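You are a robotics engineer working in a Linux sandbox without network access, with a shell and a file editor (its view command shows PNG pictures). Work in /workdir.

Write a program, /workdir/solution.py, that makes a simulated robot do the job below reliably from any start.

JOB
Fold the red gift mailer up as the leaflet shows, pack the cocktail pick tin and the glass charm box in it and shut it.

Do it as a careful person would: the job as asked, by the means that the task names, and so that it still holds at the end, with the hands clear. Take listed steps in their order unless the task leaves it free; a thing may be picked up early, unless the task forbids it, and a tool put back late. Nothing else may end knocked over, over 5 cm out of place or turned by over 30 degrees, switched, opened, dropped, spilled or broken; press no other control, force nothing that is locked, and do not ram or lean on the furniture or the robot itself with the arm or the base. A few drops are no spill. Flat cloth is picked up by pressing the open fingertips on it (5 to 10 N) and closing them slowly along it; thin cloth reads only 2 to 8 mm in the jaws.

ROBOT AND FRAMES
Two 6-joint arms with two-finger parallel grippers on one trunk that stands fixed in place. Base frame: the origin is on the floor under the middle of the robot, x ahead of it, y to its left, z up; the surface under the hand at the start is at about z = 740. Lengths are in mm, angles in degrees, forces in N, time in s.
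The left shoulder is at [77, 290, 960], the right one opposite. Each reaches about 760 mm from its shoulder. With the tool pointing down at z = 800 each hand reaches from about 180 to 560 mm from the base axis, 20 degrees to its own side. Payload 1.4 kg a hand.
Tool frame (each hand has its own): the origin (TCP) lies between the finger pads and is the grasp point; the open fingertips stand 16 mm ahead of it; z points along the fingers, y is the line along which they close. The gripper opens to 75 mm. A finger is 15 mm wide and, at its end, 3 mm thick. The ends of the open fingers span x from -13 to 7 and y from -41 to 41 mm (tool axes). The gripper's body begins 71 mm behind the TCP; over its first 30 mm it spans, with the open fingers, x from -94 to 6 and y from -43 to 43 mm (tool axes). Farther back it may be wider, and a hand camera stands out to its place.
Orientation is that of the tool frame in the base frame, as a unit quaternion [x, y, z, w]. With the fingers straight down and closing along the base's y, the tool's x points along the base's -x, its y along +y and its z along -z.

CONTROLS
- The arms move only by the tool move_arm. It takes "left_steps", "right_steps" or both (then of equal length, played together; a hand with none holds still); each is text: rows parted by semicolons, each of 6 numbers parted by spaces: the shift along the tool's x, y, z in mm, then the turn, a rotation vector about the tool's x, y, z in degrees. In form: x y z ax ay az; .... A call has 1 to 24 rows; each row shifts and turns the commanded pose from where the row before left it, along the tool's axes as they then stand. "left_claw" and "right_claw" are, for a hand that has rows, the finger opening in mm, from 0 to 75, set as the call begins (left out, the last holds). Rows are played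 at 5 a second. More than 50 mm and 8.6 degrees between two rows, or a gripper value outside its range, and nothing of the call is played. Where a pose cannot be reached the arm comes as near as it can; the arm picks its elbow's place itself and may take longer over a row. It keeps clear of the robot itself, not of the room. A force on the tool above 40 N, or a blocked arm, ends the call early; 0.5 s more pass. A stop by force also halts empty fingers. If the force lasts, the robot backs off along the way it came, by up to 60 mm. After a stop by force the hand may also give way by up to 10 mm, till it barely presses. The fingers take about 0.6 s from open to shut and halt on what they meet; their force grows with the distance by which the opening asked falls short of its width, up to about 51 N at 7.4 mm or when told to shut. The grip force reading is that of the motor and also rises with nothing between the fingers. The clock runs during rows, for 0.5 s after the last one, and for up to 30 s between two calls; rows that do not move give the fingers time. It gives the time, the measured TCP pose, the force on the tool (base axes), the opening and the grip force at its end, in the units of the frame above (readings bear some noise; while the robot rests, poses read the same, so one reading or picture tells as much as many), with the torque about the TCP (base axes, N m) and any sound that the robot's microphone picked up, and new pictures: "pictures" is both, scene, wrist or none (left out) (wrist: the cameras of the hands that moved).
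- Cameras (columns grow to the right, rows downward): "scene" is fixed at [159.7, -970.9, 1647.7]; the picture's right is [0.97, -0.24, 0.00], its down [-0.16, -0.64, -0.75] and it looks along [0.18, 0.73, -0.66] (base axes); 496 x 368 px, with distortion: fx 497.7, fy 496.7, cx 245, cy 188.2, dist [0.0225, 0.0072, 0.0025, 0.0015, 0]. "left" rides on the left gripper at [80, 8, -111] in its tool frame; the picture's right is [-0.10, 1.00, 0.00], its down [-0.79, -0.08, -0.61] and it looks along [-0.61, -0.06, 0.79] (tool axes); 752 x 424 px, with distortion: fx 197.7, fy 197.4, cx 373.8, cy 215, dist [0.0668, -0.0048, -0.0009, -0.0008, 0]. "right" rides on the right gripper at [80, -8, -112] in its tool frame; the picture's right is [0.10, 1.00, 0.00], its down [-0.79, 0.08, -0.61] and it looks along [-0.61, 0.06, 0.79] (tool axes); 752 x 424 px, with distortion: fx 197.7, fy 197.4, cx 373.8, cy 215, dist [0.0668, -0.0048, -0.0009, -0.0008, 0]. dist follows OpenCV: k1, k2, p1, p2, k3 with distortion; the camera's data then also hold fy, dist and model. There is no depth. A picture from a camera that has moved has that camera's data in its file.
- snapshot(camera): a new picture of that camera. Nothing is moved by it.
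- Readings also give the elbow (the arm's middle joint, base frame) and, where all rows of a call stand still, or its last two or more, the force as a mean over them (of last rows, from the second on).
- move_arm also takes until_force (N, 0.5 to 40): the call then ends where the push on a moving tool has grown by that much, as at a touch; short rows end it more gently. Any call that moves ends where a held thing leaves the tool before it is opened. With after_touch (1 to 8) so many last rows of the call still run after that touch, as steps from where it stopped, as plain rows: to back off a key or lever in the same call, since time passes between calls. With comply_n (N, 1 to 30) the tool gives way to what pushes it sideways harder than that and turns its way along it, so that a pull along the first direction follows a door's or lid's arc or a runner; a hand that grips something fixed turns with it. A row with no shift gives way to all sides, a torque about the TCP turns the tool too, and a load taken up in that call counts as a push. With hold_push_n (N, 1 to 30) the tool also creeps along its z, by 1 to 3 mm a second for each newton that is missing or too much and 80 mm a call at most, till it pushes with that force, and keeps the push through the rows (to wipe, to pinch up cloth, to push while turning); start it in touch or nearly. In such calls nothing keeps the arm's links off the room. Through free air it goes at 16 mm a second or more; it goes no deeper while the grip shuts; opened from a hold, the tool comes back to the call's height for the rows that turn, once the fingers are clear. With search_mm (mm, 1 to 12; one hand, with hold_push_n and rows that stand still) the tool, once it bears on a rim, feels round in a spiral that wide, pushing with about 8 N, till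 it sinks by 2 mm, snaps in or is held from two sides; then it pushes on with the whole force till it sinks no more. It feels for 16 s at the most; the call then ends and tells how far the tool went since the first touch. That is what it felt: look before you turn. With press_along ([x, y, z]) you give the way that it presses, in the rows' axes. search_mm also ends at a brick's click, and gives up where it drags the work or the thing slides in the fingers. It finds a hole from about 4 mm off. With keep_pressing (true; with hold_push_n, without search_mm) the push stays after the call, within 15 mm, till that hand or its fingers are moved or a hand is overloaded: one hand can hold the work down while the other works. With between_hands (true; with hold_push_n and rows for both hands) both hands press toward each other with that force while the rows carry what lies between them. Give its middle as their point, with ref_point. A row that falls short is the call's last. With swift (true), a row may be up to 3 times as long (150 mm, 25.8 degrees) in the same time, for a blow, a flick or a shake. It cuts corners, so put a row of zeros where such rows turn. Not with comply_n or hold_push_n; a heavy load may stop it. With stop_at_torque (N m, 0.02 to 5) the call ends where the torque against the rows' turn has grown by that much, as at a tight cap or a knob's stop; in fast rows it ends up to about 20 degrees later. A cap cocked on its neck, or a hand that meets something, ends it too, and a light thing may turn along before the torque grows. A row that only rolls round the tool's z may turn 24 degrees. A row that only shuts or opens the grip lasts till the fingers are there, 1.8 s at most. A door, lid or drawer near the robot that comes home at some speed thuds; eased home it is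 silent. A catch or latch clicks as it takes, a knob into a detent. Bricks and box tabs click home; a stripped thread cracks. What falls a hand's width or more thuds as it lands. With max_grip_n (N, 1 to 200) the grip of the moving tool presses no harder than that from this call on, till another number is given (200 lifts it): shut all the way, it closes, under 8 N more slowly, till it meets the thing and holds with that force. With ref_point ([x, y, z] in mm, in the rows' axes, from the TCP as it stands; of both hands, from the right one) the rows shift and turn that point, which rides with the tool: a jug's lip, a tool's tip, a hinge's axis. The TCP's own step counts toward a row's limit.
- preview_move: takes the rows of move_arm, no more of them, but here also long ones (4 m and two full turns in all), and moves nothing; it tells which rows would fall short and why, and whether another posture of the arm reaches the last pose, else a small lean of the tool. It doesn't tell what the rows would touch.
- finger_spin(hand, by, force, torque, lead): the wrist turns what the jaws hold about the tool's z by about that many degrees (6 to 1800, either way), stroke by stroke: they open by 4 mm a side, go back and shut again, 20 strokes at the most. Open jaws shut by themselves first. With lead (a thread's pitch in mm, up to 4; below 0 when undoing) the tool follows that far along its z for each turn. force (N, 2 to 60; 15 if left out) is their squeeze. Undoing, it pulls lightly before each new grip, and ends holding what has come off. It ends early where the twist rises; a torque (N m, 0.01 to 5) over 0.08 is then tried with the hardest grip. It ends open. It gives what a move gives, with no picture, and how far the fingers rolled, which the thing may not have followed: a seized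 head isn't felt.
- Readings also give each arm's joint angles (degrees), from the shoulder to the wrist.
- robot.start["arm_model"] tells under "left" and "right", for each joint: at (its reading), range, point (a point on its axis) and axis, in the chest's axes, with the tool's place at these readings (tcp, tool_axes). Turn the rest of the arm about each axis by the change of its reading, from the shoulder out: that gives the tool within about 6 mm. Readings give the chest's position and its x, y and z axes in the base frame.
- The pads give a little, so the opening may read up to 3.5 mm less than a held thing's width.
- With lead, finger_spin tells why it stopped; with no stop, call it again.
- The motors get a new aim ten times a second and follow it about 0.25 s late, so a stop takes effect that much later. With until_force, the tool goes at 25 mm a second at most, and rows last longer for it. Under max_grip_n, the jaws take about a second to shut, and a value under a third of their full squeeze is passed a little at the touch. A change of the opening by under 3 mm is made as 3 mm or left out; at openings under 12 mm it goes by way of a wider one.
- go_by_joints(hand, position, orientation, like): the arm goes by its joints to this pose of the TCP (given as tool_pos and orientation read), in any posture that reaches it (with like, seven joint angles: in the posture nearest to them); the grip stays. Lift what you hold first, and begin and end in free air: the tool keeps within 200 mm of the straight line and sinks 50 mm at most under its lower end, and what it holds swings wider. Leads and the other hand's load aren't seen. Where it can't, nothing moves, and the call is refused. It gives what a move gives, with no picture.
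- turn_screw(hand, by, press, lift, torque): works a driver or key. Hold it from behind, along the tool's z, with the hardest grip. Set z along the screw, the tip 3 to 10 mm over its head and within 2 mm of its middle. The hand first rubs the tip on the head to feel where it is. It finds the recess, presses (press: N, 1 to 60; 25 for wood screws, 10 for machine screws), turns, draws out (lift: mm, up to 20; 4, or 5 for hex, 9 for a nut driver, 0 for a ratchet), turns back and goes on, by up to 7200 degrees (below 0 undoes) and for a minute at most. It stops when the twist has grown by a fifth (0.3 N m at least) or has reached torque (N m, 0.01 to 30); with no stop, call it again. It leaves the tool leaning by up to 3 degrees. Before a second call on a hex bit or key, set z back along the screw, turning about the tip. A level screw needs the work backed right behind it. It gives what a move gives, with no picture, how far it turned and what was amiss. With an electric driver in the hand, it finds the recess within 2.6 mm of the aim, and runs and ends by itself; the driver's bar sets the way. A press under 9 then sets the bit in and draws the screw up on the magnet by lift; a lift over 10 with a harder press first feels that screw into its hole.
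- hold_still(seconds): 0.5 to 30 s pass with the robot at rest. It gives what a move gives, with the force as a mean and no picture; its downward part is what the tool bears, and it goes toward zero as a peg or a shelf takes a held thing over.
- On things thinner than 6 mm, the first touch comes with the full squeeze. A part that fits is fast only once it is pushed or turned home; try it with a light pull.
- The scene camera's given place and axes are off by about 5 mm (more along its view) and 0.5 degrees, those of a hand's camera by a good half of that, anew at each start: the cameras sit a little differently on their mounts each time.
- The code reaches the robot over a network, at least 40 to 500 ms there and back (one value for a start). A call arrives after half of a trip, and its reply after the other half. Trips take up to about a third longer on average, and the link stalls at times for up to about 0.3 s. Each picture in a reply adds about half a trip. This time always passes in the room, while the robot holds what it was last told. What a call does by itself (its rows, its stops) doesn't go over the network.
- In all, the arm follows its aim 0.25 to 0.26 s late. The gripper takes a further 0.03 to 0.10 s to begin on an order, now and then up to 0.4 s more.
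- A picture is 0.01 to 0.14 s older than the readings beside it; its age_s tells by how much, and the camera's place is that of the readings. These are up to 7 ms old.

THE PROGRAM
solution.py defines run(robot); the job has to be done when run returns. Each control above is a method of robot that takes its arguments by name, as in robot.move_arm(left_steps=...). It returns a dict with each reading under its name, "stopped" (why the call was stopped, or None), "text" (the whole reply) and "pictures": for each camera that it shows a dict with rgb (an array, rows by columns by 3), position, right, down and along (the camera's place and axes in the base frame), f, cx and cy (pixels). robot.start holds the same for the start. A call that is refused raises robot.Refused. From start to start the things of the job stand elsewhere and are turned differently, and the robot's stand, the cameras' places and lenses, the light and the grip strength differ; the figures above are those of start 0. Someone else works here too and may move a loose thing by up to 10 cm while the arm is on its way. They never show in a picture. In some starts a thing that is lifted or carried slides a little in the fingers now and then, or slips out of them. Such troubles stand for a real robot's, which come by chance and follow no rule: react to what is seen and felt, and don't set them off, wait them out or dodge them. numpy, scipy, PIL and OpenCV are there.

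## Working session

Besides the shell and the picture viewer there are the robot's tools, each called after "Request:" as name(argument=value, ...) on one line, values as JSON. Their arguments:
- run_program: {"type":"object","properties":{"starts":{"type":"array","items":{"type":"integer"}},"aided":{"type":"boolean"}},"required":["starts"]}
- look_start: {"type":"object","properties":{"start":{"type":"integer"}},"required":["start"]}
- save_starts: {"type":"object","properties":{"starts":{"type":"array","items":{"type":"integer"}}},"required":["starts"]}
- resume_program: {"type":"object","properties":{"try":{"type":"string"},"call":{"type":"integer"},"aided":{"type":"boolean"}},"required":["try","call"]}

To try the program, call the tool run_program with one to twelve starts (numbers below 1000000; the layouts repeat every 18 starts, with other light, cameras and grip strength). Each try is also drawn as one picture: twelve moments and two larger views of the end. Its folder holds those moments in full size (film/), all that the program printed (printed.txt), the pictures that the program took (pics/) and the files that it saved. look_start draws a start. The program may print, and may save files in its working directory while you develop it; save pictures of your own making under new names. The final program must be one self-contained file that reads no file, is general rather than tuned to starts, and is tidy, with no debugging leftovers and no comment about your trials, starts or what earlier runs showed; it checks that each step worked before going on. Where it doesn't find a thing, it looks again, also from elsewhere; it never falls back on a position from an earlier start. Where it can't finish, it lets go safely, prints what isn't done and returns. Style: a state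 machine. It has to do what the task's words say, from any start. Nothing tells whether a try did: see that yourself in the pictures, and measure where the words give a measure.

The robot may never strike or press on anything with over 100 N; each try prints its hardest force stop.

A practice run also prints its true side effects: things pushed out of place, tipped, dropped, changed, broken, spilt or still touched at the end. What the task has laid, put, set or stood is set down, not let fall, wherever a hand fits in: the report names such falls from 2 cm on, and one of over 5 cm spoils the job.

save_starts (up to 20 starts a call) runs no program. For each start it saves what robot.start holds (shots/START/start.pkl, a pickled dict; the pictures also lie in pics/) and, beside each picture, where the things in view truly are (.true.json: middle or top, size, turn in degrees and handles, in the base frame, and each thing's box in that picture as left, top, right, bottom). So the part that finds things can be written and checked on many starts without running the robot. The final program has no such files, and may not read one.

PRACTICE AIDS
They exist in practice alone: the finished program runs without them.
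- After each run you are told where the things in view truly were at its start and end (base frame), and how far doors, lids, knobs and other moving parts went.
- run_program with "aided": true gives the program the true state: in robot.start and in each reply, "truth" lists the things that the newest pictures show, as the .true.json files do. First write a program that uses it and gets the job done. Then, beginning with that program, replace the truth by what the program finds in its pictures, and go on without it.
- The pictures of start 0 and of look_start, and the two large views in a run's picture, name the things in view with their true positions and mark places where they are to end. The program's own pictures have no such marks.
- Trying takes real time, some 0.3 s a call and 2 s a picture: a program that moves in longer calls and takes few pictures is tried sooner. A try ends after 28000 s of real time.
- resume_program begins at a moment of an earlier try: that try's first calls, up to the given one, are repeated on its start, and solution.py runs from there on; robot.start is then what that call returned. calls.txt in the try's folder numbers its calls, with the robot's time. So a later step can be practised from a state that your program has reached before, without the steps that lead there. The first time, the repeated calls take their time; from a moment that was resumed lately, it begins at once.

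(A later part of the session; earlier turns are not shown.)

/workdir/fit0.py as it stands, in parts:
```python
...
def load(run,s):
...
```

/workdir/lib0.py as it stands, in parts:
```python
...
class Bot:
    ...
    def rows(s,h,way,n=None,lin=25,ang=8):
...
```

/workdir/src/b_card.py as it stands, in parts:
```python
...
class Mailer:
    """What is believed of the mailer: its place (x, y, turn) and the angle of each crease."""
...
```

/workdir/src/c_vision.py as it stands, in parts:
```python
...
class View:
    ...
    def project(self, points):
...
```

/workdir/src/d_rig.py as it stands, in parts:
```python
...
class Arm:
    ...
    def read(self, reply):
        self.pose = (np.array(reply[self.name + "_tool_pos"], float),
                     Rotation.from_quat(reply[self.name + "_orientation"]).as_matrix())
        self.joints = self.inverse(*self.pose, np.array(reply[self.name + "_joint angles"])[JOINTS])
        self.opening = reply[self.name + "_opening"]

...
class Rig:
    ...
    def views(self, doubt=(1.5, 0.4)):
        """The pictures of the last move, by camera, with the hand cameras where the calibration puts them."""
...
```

```bash
cd /workdir; for r in 066 067; do echo "#### $r"; d=$(ls -d runs/${r}_*); cut -c1-200 $d/out.txt | sed -E 's/ ?(lbe|lfe|rbe|rfe|llw|rlw|tf|riw|row|rwt)=-?[0-9]+\??//g' | head -16; done; for r in 049 051 052 053 054 055 056 057 058 059 060; do d=$(ls -d runs/${r}_*); echo "## $r $(grep -A2 "b.load('" $d/solution.py | tail -3 | tr '\n' ' ' | cut -c1-260)"; done
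```

```text
#### 066
   >> ['the left forearm leant on something, up to 6 N']
361 top 8 [-68.9   9.2  64. ] 87.9 89.7 78.6 100.6 tab (85.8 2.2) M(1 1 4 y0 t3)
   >> ['the left forearm leant on something, up to 9 N']
362 top 14 [-56.4  28.7  57.5] 87.9 89.7 78.7 100.5 tab (85.8 2.2) M(4 -6 10 y-2 t9)
   >> ['the left forearm leant on something, up to 10 N']
363 top 22 [-67.5   6.2  10.9] 87.2 89.7 78.8 100.5 tab (85.9 2.2) M(-18 -54 33 y-15 t34)
grip [ 1.4 -1.6 15.2] 53.8 11.5
   >> ['left hand out of reach, approached as far as the arm can: row 22 (row 22: the arm would meet the other arm; short by 7.0 mm and 0.0 degrees)']
HALT
#### 067
   >> ['heard: click, click']
362 top 8 [-82.2 -11.9  67.9] 89.3 89.6 80.4 98.9 tab (85.8 2.0) M(0 0 1 y0 t0)
363 top 14 [-81.6 -11.7  68.1] 89.3 89.6 82.1 97.2 tab (85.8 1.8) M(0 0 1 y0 t0)
364 top 22 [-80.9 -11.4  67.1] 89.4 90.0 94.5 85.9 tab (87.0 0.3) M(0 0 1 y0 t0)
grip [-0.1 -0.3  2.1] 41.7 15.6
over [ 5.5  0.  54.4] [-1.   1.7 -4. ] [-1.7, 0.3, 1.0]
set [ 3.4  8.5 11.9] [419.0, 5.0, 756.0] bw=89 fw=90 liw=85 low=89 lwt=93 l=0 M(0 0 1 y0 t0)
out [419.0, 5.0, 752.0] -90.0 bw=89 fw=90 liw=85 low=89 lwt=93 l=1 M(0 -1 1 y1 t0)
grip [-0.3 -1.8  2.8] 51.1 13.1
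over [-2.1 -2.9 59.9] [ 1.   1.1 -2.5] [-1.5, -1.7, 1.3]
set [-2.5  9.5 31.2] [421.0, 9.0, 776.0] bw=89 fw=90 liw=85 low=89 lwt=93 l=1 M(0 -1 1 y1 t0)
out [427.0, 12.0, 771.0] -91.0 bw=89 fw=90 low=89 lwt=93 l=1 M(0 -1 1 y1 t0)
fw=91 bw=90 l=2 low=90 lwt=93 liw=86? M(0 -1 1 y1 t0)
calls 396
## 049     b.load('/workdir/runs/045_start10/s1.pkl'); b.snap('scene'); b.truth_pose(); go26(b); b.p('calls',b.n) 
## 051     b.load('/workdir/runs/050_start10/s1.pkl'); b.snap('scene'); b.truth_pose(); go28(b); b.p('calls',b.n) 
## 052     b.load('/workdir/runs/050_start10/s1.pkl'); b.snap('scene'); b.truth_pose(); go29(b); b.p('calls',b.n) 
## 053     b.load('/workdir/runs/050_start10/s1.pkl'); b.snap('scene'); b.truth_pose()     R=tool2(-45,0,-20); b.go(right=b.P([200,100,110],R)); lift(b,'left',dz=60)     for sg in (1,-1): 
## 054     b.load('/workdir/runs/053_start10/s1.pkl'); b.snap('scene'); b.truth_pose(); go31(b); b.p('calls',b.n) 
## 055     b.load('/workdir/runs/053_start10/s1.pkl'); b.snap('scene'); b.truth_pose()     H=sidehold(b,'left',160); uphold(b,1); lift(b,'left',dz=90); b.dump('s00'); b.p('calls',b.n); go32(b); b.p('calls',b.n) 
## 056     b.load('/workdir/runs/053_start10/s1.pkl'); b.snap('scene'); b.truth_pose()     H=sidehold(b,'left',160); uphold(b,1); lift(b,'left',dz=90); b.dump('s00'); b.p('calls',b.n); go32(b); b.p('calls',b.n) 
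## 057     b.load('/workdir/runs/053_start10/s1.pkl'); b.snap('scene'); b.truth_pose()     H=sidehold(b,'left',160); uphold(b,1); lift(b,'left',dz=90); b.dump('s00'); b.p('calls',b.n); go32(b); b.p('calls',b.n) 
## 058     b.load('/workdir/runs/053_start10/s1.pkl'); b.snap('scene'); b.truth_pose()     H=sidehold(b,'left',160); uphold(b,1); lift(b,'left',dz=90); b.dump('s00'); b.p('calls',b.n); go32(b); b.p('calls',b.n) 
## 059     b.load('/workdir/runs/058_start10/s0.pkl'); b.snap('scene'); b.truth_pose()     roll2(b,1); b.p('calls',b.n) 
## 060     b.load('/workdir/runs/058_start10/s0.pkl'); b.snap('scene'); b.truth_pose()     go34(b); b.p('calls',b.n) 
```

```bash
cd /workdir; for r in 049 053 058; do echo "#### $r"; d=$(ls -d runs/${r}_*); cut -c1-150 $d/out.txt | sed -E 's/ ?(llw|rlw|tf|low|l)=-?[0-9]+\??//g' | head -42; done; grep -A8 "^def go32" runs/058_start10/solution.py | cut -c1-250
```

```text
#### 049
122 hold | l [-34.5  25.6   5.9] e[-1.5 -0.   0.2] F[ -0.5  -0.8 -20.4] | bw=66 fw=45 lbe=-1 lfe=0 row=0 M(0 0 1 -90 0)
123 fw 60: 62 r-1.6 x-0.8 f1.8 bw=66 fw=65 lbe=-1 lfe=0 row=0 M(0 0 1 y0 t0)
124 fw 80: 71 r-2.0 x-1.3 f3.7 bw=66 fw=74 lbe=-1 lfe=0 rbe=-1 row=0 M(0 0 1 y0 t0)
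125 fw 100: 91 r-4.9 x-2.0 f7.3 bw=66 fw=97 lbe=-1 lfe=0 rbe=-1 row=0 M(0 0 1 y0 t0)
126 fw 115: 113 r-6.8 x-2.3 f8.0 bw=66 fw=121 lbe=-1 lfe=0 rbe=-1 row=0 M(0 0 1 y0 t0)
127 fw 128: 126 r-7.5 x-1.7 f8.0 bw=66 fw=135 lbe=-1 lfe=-1 rbe=-1 rfe=-1 M(0 0 1 y0 t0)
128 fw 138: 130 r-7.6 x-1.3 f8.0 bw=66 fw=137 lbe=-1 lfe=-5 rbe=-1 rfe=-5 M(0 0 1 y0 t0)
press [ 37.6 -28.5  33.4] fw=140 bw=66 lfe=-9 rfe=-9 M(0 0 1 y0 t0)
held [ 37.5 -28.3  33.4] fw=140 bw=66 lfe=-10 rfe=-10 M(0 1 1 y0 t0)
held [ 37.5 -28.   33.3] fw=140 bw=66 lfe=-10 rfe=-10 M(0 1 1 y0 t0)
held [ 37.7 -27.7  33.3] fw=140 bw=66 lfe=-11 rfe=-11 M(0 1 1 y0 t0)
rest fw=84 bw=66 M(0 1 1 y0 t0)
rest fw=84 bw=66 M(0 1 1 y0 t0)
calls 136
#### 053
170 ear bw=84 fw=83 lbe=0 lfe=-1 rbe=58 rfe=-1 M(0 0 1 y0 t0)
171 rest bw=81 fw=83 lbe=0 lfe=-1 rbe=26 rfe=-1 M(-1 1 1 y1 t0)
172 ear 40 [-3.5  1.   6.2] bw=84 fw=83 lbe=0 lfe=-1 rbe=54 rfe=-1 M(-1 1 1 y1 t0)
173 ear 65 [-2.9  5.   7.9] bw=85 fw=83 lbe=0 lfe=-1 rbe=74 rfe=-1 M(-1 1 1 y1 t0)
174 ear 90 [-2.9  7.5  8.4] bw=86 fw=83 lbe=0 lfe=-1 rbe=100 rfe=-1 M(-1 1 1 y1 t0)
175 ear 115 [-5.   6.8  9.3] bw=72 fw=83 lbe=0 lfe=-1 rbe=126 rfe=-1 M(-1 1 1 y1 t0)
176 ear 135 [-6.6  9.7 10.8] bw=69 fw=83 lbe=0 lfe=-1 rbe=146 rfe=-1 M(-1 1 1 y1 t0)
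177 ear 148 [-6.3 10.9 11.3] bw=68 fw=83 lbe=0 lfe=-1 rbe=157 rfe=-1 M(-1 1 1 y1 t0)
178 rest bw=68 fw=83 lbe=0 lfe=-1 rbe=80 rfe=-1 M(-1 1 1 y1 t0)
fw=83? bw=69 rbe=80 M(-1 1 1 y1 t0)
189 ear bw=78 fw=83 lbe=62 lfe=-1 rbe=80 rfe=-1 M(0 0 1 y0 t0)
190 rest bw=78 fw=83 lbe=29 lfe=-1 rbe=80 rfe=-1 M(0 0 1 y0 t0)
191 ear 40 [ 3.9 -1.4  2.4] bw=81 fw=83 lbe=56 lfe=-1 rbe=80 rfe=-1 M(0 0 1 y0 t0)
192 ear 65 [5.5 1.9 3.9] bw=81 fw=83 lbe=77 lfe=-1 rbe=80 rfe=-1 M(0 0 1 y0 t0)
193 ear 90 [6.4 3.4 4.1] bw=83 fw=83 lbe=102 lfe=-1 rbe=80 rfe=-1 M(0 0 1 y0 t0)
194 ear 115 [10.4  4.3  6.4] bw=72 fw=83 lbe=129 lfe=-1 rbe=80 rfe=-1 M(0 0 1 y0 t0)
195 ear 135 [10.3  7.4  7.3] bw=71 fw=83 lbe=147 lfe=-1 rbe=80 rfe=-1 M(0 0 1 y0 t0)
196 ear 148 [8.3 7.4 7.4] bw=70 fw=83 lbe=156 lfe=-1 rbe=80 rfe=-1 M(0 0 1 y0 t0)
197 rest bw=70 fw=83 lbe=80 lfe=-1 rbe=80 rfe=-1 M(0 0 1 y0 t0)
fw=83? bw=71 lbe=81 rbe=80 M(0 0 1 y0 t0)
calls 199
207 down [ 1.4 -0.5 -1.6] fw=83 lbe=80 lfe=-1 rbe=80 rfe=-1 M(0 0 2 y0 t0)
208 shut [ 3.7 -2.  -4. ] fw=84 lbe=80 lfe=-1 rbe=80 rfe=31 M(0 -1 2 y-1 t0) 2.3
209 ear 60 [ 1.6 -1.2 -2.8] bw=71 fw=84 lbe=80 lfe=-1 rbe=80 rfe=59 M(0 0 2 y0 t0)
210 ear 90 [ 0.7 -0.7 -2.4] bw=71 fw=84 lbe=80 lfe=-1 rbe=80 rfe=89 M(0 0 3 y0 t1)
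211 ear 120 [-0.9  0.3 -1.8] bw=71 fw=83 lbe=80 lfe=-1 rbe=80 rfe=119 M(0 0 2 y0 t0)
212 ear 150 [-2.1  0.7 -2.9] bw=71 fw=83 lbe=80 lfe=-1 rbe=80 rfe=149 M(0 1 2 y0 t0)
214 back bw=71 fw=83 lbe=80 lfe=-1 rbe=80 rfe=88 M(0 1 2 y0 t0)
216 rest fw=83 lbe=80 lfe=-1 rbe=80 rfe=86 M(0 1 2 y0 t0)
fw=83 bw=71? lbe=81 rfe=87 rbe=80 M(0 1 2 y0 t0)
227 down [-1.3  0.3  0.2] fw=83 lbe=80 lfe=-1 rbe=80 rfe=86 M(0 -1 2 y0 t0)
228 shut [-3.9 -4.2 -2.1] fw=88 lbe=80 lfe=13 rbe=80 rfe=86 M(0 0 2 y0 t0) 12.5
229 ear 60 [-0.7 -0.6 -0.8] fw=83 lbe=80 lfe=58 rbe=80 rfe=86 M(0 0 2 y0 t0)
230 ear 90 [-0.8 -0.4 -0.1] bw=71 fw=83 lbe=80 lfe=88 rbe=80 rfe=86 M(0 0 2 y0 t0)
231 ear 120 [-0.4  0.5  0.7] bw=71 fw=83 lbe=80 lfe=118 rbe=80 rfe=86 M(0 0 2 y0 t0)
232 ear 150 [-0.6  1.1  1.2] bw=71 fw=84 lbe=80 lfe=148 rbe=80 rfe=86 M(0 0 2 y0 t0)
234 back bw=71 fw=83 lbe=80 lfe=87 rbe=80 rfe=86 M(0 0 2 y0 t0)
236 rest fw=83 lbe=80 lfe=86 rbe=80 rfe=86 M(0 0 2 y0 t0)
fw=83 bw=71? lfe=86 lbe=81 rfe=87 rbe=80 M(0 0 2 y0 t0)
calls 238
#### 058
up lbe=80 lfe=86 rbe=80 rfe=86 M(0 0 2 y0 t0)
rest bw=85 fw=83 lbe=80 lfe=86 rbe=80 M(0 0 2 y0 t0)
calls 248
pinch [-54.6 -59.3  34.3] 2.3 bw=83 fw=84 lbe=80 lfe=86 rfe=86 M(-1 3 2 y1 t0)
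lifted [-56.6 -44.3  71.4] bw=79 fw=75 lbe=80 lfe=86 rfe=86 M(-2 8 22 y1 t19)
under [211.9 -24.1   7.3] bw=78 fw=75 lbe=80 lfe=86 rbe=80 rfe=86 M(-4 8 21 y1 t19)
down [-58.3 -49.9  34.9] bw=78 fw=90 lbe=80 lfe=86 rbe=80 rfe=86 riw=4 row=10 rwt=5 M(-7 8 2 y2 t0)
263 ow 15 bw=78 fw=90 lbe=80 lfe=86 rbe=80 rfe=86 riw=9 row=12 rwt=9 M(0 0 2 y0 t0)
264 ow 30 bw=78 fw=89 lbe=80 lfe=86 rbe=80 rfe=86 riw=11 row=23 rwt=11 M(0 0 2 y0 t0)
265 ow 50 bw=78 fw=89 lbe=80 lfe=86 rbe=80 rfe=86 riw=6 row=47 rwt=7 M(0 0 2 y0 t0)
266 ow 70 bw=78 fw=89 lbe=80 lfe=86 rbe=83 rfe=88 riw=6 row=69 rwt=7 M(0 0 2 y0 t0)
267 ow 90 bw=78 fw=89 lbe=80 lfe=86 rbe=90 rfe=90 riw=5 row=90 rwt=7 M(0 0 2 y0 t0)
calls 267
268 roll 110 [-3.9 -1.3  1.4] [0.5 0.1 0.1] 65.5 bw=78 fw=89 lbe=80 lfe=86 rbe=90 rfe=90 riw=13 row=90 rwt=17 M(0 0 2 y0 t0)
269 roll 130 [-3.4 -1.5 -0.5] [ 1.3 -0.1  0.7] 65.5 fw=89 lbe=80 lfe=86 rbe=91 rfe=90 riw=13 row=90 rwt=36 M(0 0 2 y0 t0)
270 roll 150 [-0.3 -1.  -0.1] [ 1.3 -0.   0.6] 65.9 bw=78 fw=89 lbe=80 lfe=86 rbe=93 rfe=90 riw=13 row=90 rwt=52 M(0 0 2 y0 t0)
271 roll 170 [ 1.7 -1.  -0.9] [1.1 0.1 0.5] 65.9 bw=78 fw=89 lbe=80 lfe=86 rbe=95 rfe=90 riw=19 row=90 rwt=66 M(0 0 2 y0 t0)
272 roll 190 [0.4 0.2 1.5] [ 0.8  0.4 -0.2] 61.6 bw=79 fw=89 lbe=80 lfe=86 rbe=97 rfe=90 riw=29 row=90 rwt=72 M(0 0 1 y0 t0)
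273 roll 205 [-2.5  2.   3.3] [ 0.8  0.5 -0.8] 53.8 bw=79 fw=89 lbe=80 lfe=86 rbe=97 rfe=90 riw=42 row=90 rwt=70 M(0 0 1 y0 t0)
274 roll 220 [-2.2  2.6  3.6] [ 0.7  0.7 -1.6] 44.1 bw=79 fw=89 lbe=80 lfe=86 rbe=95 rfe=89 riw=59 row=90 rwt=68 M(0 0 1 y0 t0)
275 roll 235 [1.2 2.8 2.3] [ 0.4  0.7 -2.2] 33.5 bw=79 fw=89 lbe=80 lfe=86 rbe=89 rfe=89 riw=83 row=88 rwt=63 M(0 1 2 y0 t0)
   >> ['stopped in row 2 (right hand): the held thing left the tool; the commanded pose is now the measured one']
277 roll 250 [1.7 2.5 3.2] [-0.   0.9 -3.2] 20.7 bw=80 fw=89 lbe=80 lfe=86 rbe=89 rfe=89 riw=101 row=89 rwt=62 M(0 1 2 y0 t0)
   >> ['stopped in row 2 (right hand): the held thing left the tool; the commanded pose is now the measured one']
279 roll 262 [-0.   3.   1.5] [-0.1  0.7 -3.3] 15.6 bw=81 fw=89 lbe=80 lfe=86 rbe=89 rfe=89 riw=112 row=89 rwt=59 M(-1 1 2 y0 t0)
280 lock [90.2  1.  24. ] 8.6 bw=81 fw=90 lbe=80 lfe=86 rbe=89 rfe=89 riw=117 row=90 rwt=61 M(0 0 2 y0 t0)
282 push [88.5  1.8 23.8] 8.6 bw=81 fw=90 lbe=80 lfe=86 rbe=89 rfe=89 riw=117 row=90 rwt=61 M(-1 1 2 y0 t0)
283 push [87.1  2.  24.1] 8.6 bw=81 fw=90 lbe=80 lfe=86 rbe=89 rfe=89 riw=117 row=90 rwt=62 M(-1 1 2 y0 t0)
284 push [87.1  0.3 22.2] 8.6 bw=81 fw=90 lbe=80 lfe=86 rbe=89 rfe=89 riw=117 row=90 rwt=62 M(-1 1 2 y0 t0)
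bw=81 fw=90 lbe=80 lfe=86 rbe=89 rfe=89 riw=101 row=88 rwt=56
rest bw=81 fw=90 lbe=80 lfe=86 rbe=80 rfe=86 riw=70 row=51 rwt=37 M(0 0 2 y0 t0)
calls 288
def go32(b):
    side(b,1); roll(b,1)
@guard
def run(b):
    b.load('/workdir/runs/053_start10/s1.pkl'); b.snap('scene'); b.truth_pose()
    H=sidehold(b,'left',160); uphold(b,1); lift(b,'left',dz=90); b.dump('s00'); b.p('calls',b.n); go32(b); b.p('calls',b.n)
```

```bash
cd /workdir; sed -n '/^def go34/,$p' runs/060_start10/solution.py | cut -c1-260; cut -c1-170 runs/060_start10/out.txt | sed -E 's/ ?(llw|rlw|tf|low|l)=-?[0-9]+\??//g' | head -14; sed -n '/^def go27/,/^@guard/p' runs/050_start10/solution.py | cut -c1-250; for r in 074 076 077; do echo "## $r";  cut -c1-190 runs/${r}_start10/out.txt | sed -E 's/ ?(lbe|lfe|liw|low|lwt|rbe|rfe|riw|row|rwt|fw)=[0-9]+\??//g' | head -32; done
```

```text
def go34(b):
    sg=1; h='right'
    b.go(right=[owpose(b,1,a,0,f=0) for a in (70,50,30)]+[owpose(b,1,30,0,160,0)],right_claw=0,lin=20); b.p(b.ang())
    b.go(right=b.P([250,0,130],tool2(-45,0,-20)))
    uphold(b,1)
    b.go(right=[b.P([250,0,130],tool2(-45,0,-20)),owpose(b,1,30,0,160,0),owpose(b,1,25,0,110,0)])
    for a,op in ((50,20),(70,44),(90,66)):
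        b.go(right=owpose(b,1,a,op),right_claw=op,lin=12); b.p(b.n,'ow',a,b.ang(),b.mp())
    b.dump('s0'); b.p('calls',b.n); roll(b,1)
@guard
def run(b):
    b.load('/workdir/runs/058_start10/s0.pkl'); b.snap('scene'); b.truth_pose()
    go34(b); b.p('calls',b.n)
bw=78 fw=89 lbe=80 lfe=86 rfe=86 riw=1 row=41 rwt=1
up bw=89 fw=90 lbe=80 lfe=86 rbe=85 riw=1 rwt=1 M(0 0 2 y0 t0)
rest bw=85 fw=89 lbe=80 lfe=86 riw=1 rwt=1 M(0 0 2 y0 t0)
275 ow 50 bw=83 fw=89 lbe=80 lfe=86 rbe=82 rfe=86 riw=1 row=55 rwt=1 M(0 0 2 y0 t0)
276 ow 70 bw=81 fw=89 lbe=80 lfe=86 rbe=86 rfe=88 riw=1 row=74 rwt=2 M(0 0 2 y0 t0)
277 ow 90 bw=81 fw=89 lbe=80 lfe=86 rbe=90 rfe=90 riw=4 row=90 rwt=5 M(0 0 2 y0 t0)
calls 277
278 roll 110 [-3.5 -1.   2.6] [ 0.2  0.3 -0.5] 65.9 bw=81 fw=89 lbe=80 lfe=86 rbe=90 rfe=90 riw=12 row=90 rwt=17 M(0 0 2 y0 t0)
279 roll 130 [-3.9 -0.7  0.2] [1.  0.1 0.1] 65.9 fw=89 lbe=80 lfe=86 rbe=90 rfe=90 riw=13 row=90 rwt=37 M(0 0 2 y0 t0)
280 roll 150 [-0.9 -0.7  0. ] [1.1 0.1 0.2] 65.9 fw=89 lbe=80 lfe=86 rbe=90 rfe=90 riw=13 row=90 rwt=52 M(0 0 2 y0 t0)
281 roll 170 [ 0.8 -0.3  0.1] [ 0.9  0.2 -0.1] 65.9 bw=82 fw=89 lbe=80 lfe=86 rbe=90 rfe=90 riw=16 row=90 rwt=67 M(0 0 1 y0 t0)
282 roll 190 [0.8 0.8 0.6] [ 0.8  0.3 -0.3] 62.0 bw=82 fw=89 lbe=80 lfe=86 rbe=89 rfe=90 riw=30 row=90 rwt=72 M(0 0 1 y0 t0)
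283 roll 205 [-3.8  1.3  2.3] [ 1.1  0.2 -0.4] 53.8 bw=82 fw=89 lbe=80 lfe=86 rbe=89 rfe=89 riw=35 row=90 rwt=77 M(0 0 2 y0 t0)
284 roll 220 [-1.9  2.   2.4] [ 1.1  0.3 -0.8] 44.1 bw=83 fw=89 lbe=80 lfe=86 rbe=89 rfe=89 riw=43 row=90 rwt=84 M(0 0 1 y0 t0)
def go27(b):
    h,g='right','left'; R=tool2(-45,0,-20); y=0; RH=blade(0,0,35,180); bw=now(b,'back wall')
    pt=lambda u,r,a,c=(60,0):A(u,c[0]+r*cs(a)[0],c[1]+r*cs(a)[1])
    b.go(left=b.P([-198,10,40],RH),right=[b.P([190,-60,110],R),b.P(pt(180,145,bw-10),R),b.P(pt(100,136,bw-10),R)],left_claw=50,right_claw=0)
    H=press(b,g,(-198,10),RH,N=20,op=50,z=6)
    for top in (95,110,125):
        for a in list(np.arange(bw+10,top,15))+[top]:
            b.exp(bw=a+3); f=fold(b,h,A(96,60,0),(0,1,0),Z,136,(a,),R,0,y,(g,H),f=.3+(a-66)/80,give=(.5,0),cap=3,tag='bw')
        b.exp(bw=80); b.go(right=[b.P(pt(96,136,a),R) for a in np.linspace(top,62,5)],lin=15); b.p('rest',allang(b),b.mp())
        b.call('hold_still',seconds=10); b.p('rest',allang(b),b.mp()); bw=now(b,'back wall')-10
@guard
## 074
shut [-2.8  3.5 -1.7] bw=89 llw=-1 l=-1 rlw=0 tf=1 M(1 1 2 y0 t1)
crack [-2.9 -4.7  2.4] bw=89 llw=-1 l=6 rlw=0 tf=45 M(1 0 3 y1 t2)
crack [-1.   3.1 -1.1] bw=89 llw=-1 l=-1 rlw=0 tf=5 M(1 0 2 y1 t0)
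rest llw=-1 rlw=0 tf=13 M(4 -2 1 y0 t0)
409 on [0.5 0.4 3.6] [-1.1 -0.3  1.4] llw=-1 rlw=0 tf=13 M(0 0 1 y0 t0) []
410 shut 2.3 2.3 [ 0.5 -1.   0.4] [-0.6 -0.4 -1.3] rlw=0 tf=13 M(1 1 2 y1 t0) []
411 wing [ 0.3 -2.8  1.4] [ 2.2 -0.7 -0.1] llw=88 l=0 rlw=89 tf=8 M(1 1 2 y0 t0) []
412 lid [ 1.2 -1.7  5.4] [ 0.3 -0.2  5.8] llw=89 l=41 rlw=88 M(1 2 1 y0 t0) []
414 let [ 1.2 -1.8  5. ] [ 1.9 -0.7  5. ] llw=88 l=41 rlw=87 M(1 4 1 y1 t0) []
416 on top [ 1.2 -2.   4.9] [-2.4  1.3  3.7] bw=90 llw=88 l=41 rlw=87 tf=13 M(1 4 1 y1 t0) []
418 let [-1.7 -3.1  3. ] [-2.3  1.6  3.6] bw=91 llw=87 l=40 rlw=87 tf=16 M(1 5 1 y1 t0) []
419 away [-1.1  1.2  2.5] [-2.3  1.6  3.3] llw=87 l=40 rlw=87 tf=17 M(1 5 1 y1 t0) []
420 push [-1.1  1.7  2.6] [-2.9  4.1  4.3] llw=88 l=73 rlw=88 tf=20 M(1 5 1 y1 t0) []
421 rest [-1.3  1.8  2.7] [2.1 0.8 1. ] llw=88 l=50 rlw=88 tf=19 M(1 5 1 y1 t0) []
calls 421
424 near [ 7.4 62.8 45.2] [ -8.2 -91.8 136.1] [0. 0. 0.] [ 1.2  0.1 -0.4] bw=91 llw=88 l=50 rlw=88 tf=20 M(-1 2 1 y0 t0) []
425 squeeze 32 [ 7.2 62.6 49.1] [ -2.7 -93.5 122.8] [-0.   0.3 -0.2] [ 0.2  0.6 -1.1] bw=91 llw=88 l=50 rlw=88 tf=32 M(0 3 1 y2 t0) []
426 squeeze 46 [ 6.6 62.6 48.7] [  0.1 -92.1 107.2] [ 0.   0.6 -0.5] [-0.9  0.9 -1.5] bw=91 llw=88 l=50 rlw=88 tf=46 M(1 4 1 y3 t0) []
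427 squeeze 60 [ 6.2 63.8 48.7] [  1.7 -80.6  95.3] [ 0.1  0.8 -0.7] [-2.1  0.5 -1.5] bw=91 llw=88 l=47 rlw=88 tf=66 M(1 5 1 y4 t0) []
428 squeeze 76 [ 6.1 64.8 48.6] [ -1.8 -71.2  85.2] [ 0.1  1.  -0.8] [-2.5  0.2 -1.6] bw=91 llw=88 l=45 rlw=88 tf=82 M(0 5 1 y3 t0) []
429 squeeze 94 [ 5.4 64.9 48.6] [ -5.8 -60.1  75.2] [ 0.3  1.1 -1. ] [-2.5  0.3 -1.7] bw=91 llw=88 l=45 rlw=88 tf=96 M(-1 5 2 y2 t0) []
430 rest [ 6.4 67.1 48.7] [  -9.  -102.7  116.1] [0. 0. 0.] [0. 0. 0.] bw=91 llw=88 l=45 rlw=88 tf=47 M(-1 8 1 y3 t0) []
431 over [ 6.5 67.2 48.7] [  3.8 -59.5 144. ] [0. 0. 0.] [0. 0. 0.] bw=91 llw=88 l=45 rlw=88 tf=50 M(-2 8 1 y3 t0) []
432 tuck 50 62 [ 6.4 64.8 49.1] [  3.8 -53.3 130. ] [ 0.1  0.1 -0.2] [-0.5  0.  -0.8] bw=91 llw=88 l=45 rlw=88 tf=72 M(-1 6 1 y3 t0) []
433 tuck 50 80 [ 6.5 65.2 49.4] [  3.3 -48.9 121.1] [ 0.1  0.3 -0.5] [-0.9  0.  -1.5] bw=91 llw=88 l=45 rlw=88 tf=88 M(-1 6 1 y3 t0) []
434 tuck 51 97 [ 5.9 65.  49.4] [  3.6 -45.3 110.5] [ 0.3  0.4 -0.8] [-1.1  0.1 -2. ] bw=91 llw=88 l=48 rlw=88 tf=100 M(-1 6 1 y3 t0) [
435 tuck 53 112 [ 6.1 65.1 49.5] [  3.3 -42.6 101.6] [ 0.4  0.6 -1.1] [-1.6  0.7 -2.7] bw=91 llw=88 l=51 rlw=88 tf=110 M(-1 6 1 y3 t0) 
436 tuck 60 112 [ 6.1 64.  49.5] [  8.8 -46.5  82.3] [ 0.6  0.8 -1.5] [-1.5  0.2 -1.9] bw=91 llw=88 l=51 rlw=88 tf=112 M(-1 5 1 y4 t0) 
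437 tuck 67 108 [ 6.2 63.5 49.6] [  9.7 -46.8  73. ] [ 0.7  1.1 -1.9] [-1.8 -0.3 -1.4] bw=91 llw=88 l=51 rlw=88 tf=111 M(0 5 1 y5 t0) [
438 off [ 6.3 66.1 48.9] [  9.3 -75.4  88. ] [0. 0. 0.] [0. 0. 0.] bw=91 llw=88 l=51 rlw=88 tf=64 M(-1 7 1 y5 t0) []
440 down [-120.    61.5  130.9] [ 11.9 -39.1  81.8] [0. 0. 0.] [0. 0. 0.] llw=87 l=38 rlw=87 tf=74 M(-9 40 1 y5 t0) []
441 down [-120.    61.5  130.9] [ 11.6 -42.   70.5] [0. 0. 0.] [0. 0. 0.] llw=87 l=38 rlw=87 tf=75 M(-9 40 1 y5 t0) []
## 076
424 near [ 7.3 63.2 46. ] [ -7.4 -90.4 138.1] [0. 0. 0.] [ 1.2  0.1 -0.4] bw=91 llw=88 l=50 rlw=88 tf=20 M(-1 3 1 y0 t0) []
425 squeeze 32 [ 8.2 62.9 47.3] [ -3.  -92.8 124.4] [-0.3  0.2  0.2] [ 0.2  0.6 -1.1] bw=91 llw=88 l=50 rlw=88 tf=33 M(0 3 1 y1 t0) []
426 squeeze 46 [ 8.1 62.  48.4] [  1.  -92.  107.6] [-0.6  0.5  0.2] [-0.9  0.9 -1.4] bw=91 llw=88 l=51 rlw=88 tf=47 M(1 3 1 y3 t0) []
427 squeeze 60 [ 7.4 62.6 48.3] [  2.2 -83.1  94.3] [-0.7  0.8  0.1] [-2.   0.7 -1.3] bw=91 llw=88 l=49 rlw=88 tf=65 M(1 4 1 y4 t0) []
428 squeeze 76 [ 6.9 64.5 48.7] [ -3.2 -70.3  86. ] [-0.8  0.9 -0. ] [-2.6  0.3 -1.3] bw=91 llw=88 l=45 rlw=88 tf=83 M(0 5 1 y3 t0) []
429 squeeze 94 [ 6.2 65.4 48.5] [ -7.1 -57.8  76.3] [-0.7  1.  -0.1] [-2.6  0.2 -1.5] bw=91 llw=88 l=45 rlw=88 tf=97 M(-2 6 1 y3 t0) []
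430 rest [ 6.6 66.4 48.5] [  -8.8 -102.7  116.2] [0. 0. 0.] [0. 0. 0.] bw=91 llw=88 l=45 rlw=88 tf=48 M(-2 7 1 y2 t0) []
431 over [ 8.4 78.4 53.8] [  7.9 -46.4 147.5] [0. 0. 0.] [0. 0. 0.] bw=90 llw=51 l=19 rlw=77 tf=71 M(1 12 2 y6 t0) []
432 tuck 50 62 [ 3.1 -0.5 -0.8] [ 8.3 74.6 53.5] [  7.2 -37.2 133.9] [-0.1 -0.5 -0.4] [-0.5  0.3 -0.4] bw=90 llw=51 l=18 rlw=68 tf=53 M(2 11 1
433 tuck 50 80 [ 3.1 -0.2 -0.1] [ 7.4 71.2 54.4] [  7.1 -32.3 126. ] [ 0.2 -0.7 -1.2] [-1.1  0.7 -1. ] bw=90 llw=51 l=17 rlw=51 tf=52 M(3 10 1
434 tuck 51 97 [0.9 7.6 3.7] [ 7.1 67.6 54.6] [  5.2 -18.8 122. ] [ 0.6 -0.6 -2.3] [-0.9 -0.5 -0.4] bw=90 llw=51 l=17 rlw=51 tf=30 M(4 8 1 y12
435 tuck 53 113 [0.7 9.3 5.4] [ 7.1 62.3 53. ] [  4.9 -10.9 114.5] [ 0.9 -0.1 -3.3] [-0.7 -1.8  0. ] bw=90 llw=51 l=15 rlw=50 tf=21 M(6 3 1 y1
436 tuck 56 113 [ 8.8 -1.1 -6.2] [ 8.5 52.9 49.6] [ 12.8 -24.   89. ] [ 0.8  1.  -3.8] [-1.2 -2.1  0.5] bw=90 llw=51 l=15 rlw=50 tf=29 M(8 -7 
437 tuck 62 112 [ 4.9  0.9 -2.1] [ 7.4 50.7 46.3] [  9.  -24.2  84.8] [ 0.6  1.9 -3.5] [-1.6 -2.2  0.6] bw=90 llw=51 l=16 rlw=50 tf=29 M(8 -9 
438 tuck 68 108 [-0.   2.4  1.9] [ 6.  50.4 45. ] [  4.2 -25.9  83.4] [ 0.5  2.7 -3. ] [-1.7 -2.4  0.5] bw=90 llw=51 l=17 rlw=50 tf=29 M(8 -9 
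439 off [ 7.6 61.1 47.9] [ 10.8 -49.9  81.5] [0. 0. 0.] [0. 0. 0.] bw=89 llw=51 l=12 rlw=50 tf=32 M(6 -11 2 y9 t1) []
441 down [ 18.  -29.8  70.6] [-122.6   60.8  130.4] [ 18.  -67.5  66.2] [0. 0. 0.] [0. 0. 0.] bw=89 llw=51 l=19 rlw=50 tf=36 M(3 -7 1 y7 t0) [
442 down [ 17.9 -32.   60.9] [-122.6   60.8  130.4] [ 18.1 -69.7  56.6] [0. 0. 0.] [0. 0. 0.] bw=89 llw=51 l=19 rlw=50 tf=36 M(3 -7 1 y7 t0) [
443 down [ 18.3 -34.2  51.2] [-122.7   60.8  130.4] [ 18.5 -72.   46.9] [0. 0. 0.] [0. 0. 0.] bw=89 llw=51 l=19 rlw=50 tf=36 M(3 -7 1 y7 t0) [
444 free [-122.7   60.8  130.4] [ 18.9 -72.4 118.4] [0. 0. 0.] [0. 0. 0.] bw=89 llw=51 l=15 rlw=50 tf=33 M(3 -7 2 y7 t0) []
445 free [-123.1   60.6  130.7] [ 18.  -71.9 119.3] [0. 0. 0.] [0. 0. 0.] bw=89 llw=51 l=16 rlw=50 tf=35 M(3 -7 2 y7 t0) []
 bw=89? l=16 tf=35 llw=51 rlw=51 M(3 -7 2 y7 t0)
calls 447
## 077
424 near [ 7.1 63.9 47.2] [ -7.7 -90.2 138.3] [0. 0. 0.] [ 1.2  0.1 -0.4] bw=91 llw=88 l=50 rlw=88 tf=20 M(-1 2 1 y0 t0) []
425 squeeze 32 [ 8.2 63.5 48. ] [ -2.8 -93.1 123.3] [-0.3  0.2  0.1] [ 0.4  0.5 -0.8] bw=91 llw=88 l=50 rlw=88 tf=33 M(1 3 1 y2 t0) []
426 squeeze 46 [ 8.5 63.3 49.8] [  1.8 -90.8 107. ] [-0.5  0.4 -0.1] [-0.8  0.7 -0.9] bw=91 llw=88 l=51 rlw=88 tf=47 M(1 4 2 y4 t0) []
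427 squeeze 60 [ 8.2 63.5 49.8] [  2.7 -84.   95.3] [-0.7  0.7 -0.3] [-2.3  0.8 -1.5] bw=91 llw=88 l=49 rlw=88 tf=62 M(1 4 1 y4 t0) []
428 squeeze 76 [ 7.5 64.2 49.4] [ -4.9 -69.4  87.5] [-0.8  0.8 -0.5] [-2.6  0.4 -1.5] bw=91 llw=88 l=44 rlw=88 tf=84 M(-2 4 2 y3 t0) []
429 squeeze 94 [ 6.5 65.  49.3] [ -9.4 -56.5  78.7] [-0.7  1.  -0.8] [-2.5  0.2 -1.7] bw=90 llw=87 l=44 rlw=87 tf=99 M(-4 4 1 y3 t0) []
430 rest [ 6.5 65.8 49.9] [ -9.1 -97.1 127.4] [0. 0. 0.] [0. 0. 0.] bw=90 llw=87 l=43 rlw=87 tf=49 M(-4 6 1 y3 t0) []
432 over [ 6.7 65.8 50.2] [  6.9 -28.6 162.1] [0. 0. 0.] [0. 0. 0.] bw=90 llw=87 l=43 rlw=87 tf=49 M(-4 6 1 y3 t0) []
calls 432
433 tuck 45 62 [1.1 4.  4.7] rear 24.5 [ 7.5 65.1 50.6] [  5.4 -25.3 149.8] [ 0.   0.2 -0.4] [-0.5  0.1 -0.8] bw=90 llw=87 l=44 rlw=87 tf=65 M
434 tuck 45 80 [1.4 2.6 3. ] rear 18.8 [ 7.8 65.4 50.8] [  5.7 -22.8 139.3] [ 0.   0.3 -0.8] [-1.   0.3 -1.4] bw=90 llw=88 l=45 rlw=88 tf=82 M
435 tuck 47 97 [ 1.6 -0.6 -0.3] rear 12.8 [ 7.9 65.5 50.8] [  5.8 -22.  125.7] [-0.   0.4 -1.1] [-1.3  0.5 -1.7] bw=90 llw=88 l=50 rlw=88 tf=9
436 tuck 52 113 [ 1.8 -2.7 -0.5] rear 11.5 [ 7.8 65.6 50.8] [  5.9 -20.6 112.8] [-0.   0.6 -1.5] [-1.9  1.4 -2.5] bw=90 llw=88 l=56 rlw=88 tf=
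437 tuck 57 113 [ 2.2 -4.5 -8.6] rear 1.8 [ 7.9 65.5 50.8] [  6.3 -25.3  96.1] [-0.1  0.7 -1.9] [-1.1  0.6 -0.7] bw=90 llw=88 l=63 rlw=88 tf=1
438 tuck 62 112 [ 2.1 -2.6 -4.5] rear 3.9 [ 7.9 65.6 50.8] [  6.2 -26.2  91.6] [-0.1  0.8 -2.2] [-1.   0.4 -0. ] bw=91 llw=88 l=66 rlw=88 tf=1
439 tuck 68 108 [2.5 1.1 0.1] rear 8.4 [ 7.6 65.3 50.7] [  6.8 -26.4  88. ] [-0.1  1.  -2.6] [-1.3  0.5 -0.3] bw=91 llw=88 l=67 rlw=88 tf=108 
440 off [ 7.1 64.  50.1] [ 10.6 -41.2  80.6] [0. 0. 0.] [0. 0. 0.] bw=91 llw=88 l=67 rlw=88 tf=104 M(-4 4 1 y3 t0) []
442 down [ 8.7 -6.4 87.2] [-120.5   58.8  130.9] [  8.2 -43.7  79.7] [0. 0. 0.] [0. 0. 0.] bw=91 llw=88 l=75 rlw=88 tf=101 M(-4 3 1 y3 t0) []
443 down [  6.3 -10.   79.1] [-120.6   58.8  130.9] [  5.9 -47.2  71.5] [0. 0. 0.] [0. 0. 0.] bw=91 llw=88 l=82 rlw=88 tf=96 M(-4 3 1 y3 t0) [
444 down [  6.2 -10.5  71.4] [-120.6   58.8  130.9] [  5.8 -47.7  63.8] [0. 0. 0.] [0. 0. 0.] bw=91 llw=89 l=89 rlw=89 tf=90 M(-4 3 1 y3 t0) [
445 press [-120.6   58.7  131. ] [  8.4 -46.1  61.9] [0. 0. 0.] [0. 0. 0.] bw=91 llw=89 l=91 rlw=89 tf=88 M(-4 3 1 y3 t0) []
446 press [-120.7   58.7  131. ] [  7.8 -44.9  62. ] [0. 0. 0.] [0. 0. 0.] bw=91 llw=89 l=91 rlw=89 tf=88 M(-4 3 1 y3 t0) []
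447 free [-120.7   58.6  131.1] [ 10.4 -43.4 135.2] [0. 0. 0.] [0. 0. 0.] bw=90 llw=89 l=91 rlw=89 tf=88 M(-4 3 1 y3 t0) []
448 free [-121.    58.2  131.3] [ 10.1 -42.2 136.1] [0. 0. 0.] [0. 0. 0.] bw=90 llw=89 l=91 rlw=89 tf=88 M(-4 3 1 y3 t0) []
 bw=91 l=92 tf=88 llw=89 rlw=89 M(-4 3 1 y3 t0)
calls 450
```

```bash
cd /workdir; cat > t23.py <<'E'
import pickle,time,json
for f in ('a_math','b_card','c_vision','d_rig'): exec(compile(open(f'src/{f}.py').read(),f,'exec'))
lay=pickle.load(open('lay.pkl','rb')); rows=[]
for i in range(18):
    class R: start=pickle.load(open(f'shots/{i}/start.pkl','rb'))
    m=Mailer(); rig=Rig(R,m); vs=rig.views(); t=[]
    for T,side in ((lay[i][3],LEFT),(lay[i][4],RIGHT)):
        for k,n,r in (('scene','scene',32),(side,NAME[side],64)):
            p=vs[k].project(vec(*T[:2],750)); im=np.pad(R.start['pictures'][n]['rgb'],((200,200),(200,200),(0,0))); x,y=np.clip(p,-100,(850,520)).astype(int)+200
            c=im[y-r:y+r,x-r:x+r]; t.append(cv2.resize(c,(128,128),interpolation=cv2.INTER_CUBIC) if c.size else np.zeros((128,128,3),np.uint8))
    rows.append(np.hstack(t))
cv2.imwrite('v/a.png',np.vstack([np.hstack(rows[i:i+3]) for i in range(0,18,3)])[...,::-1])
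E
python3 t23.py
```

```text
(no output)
```

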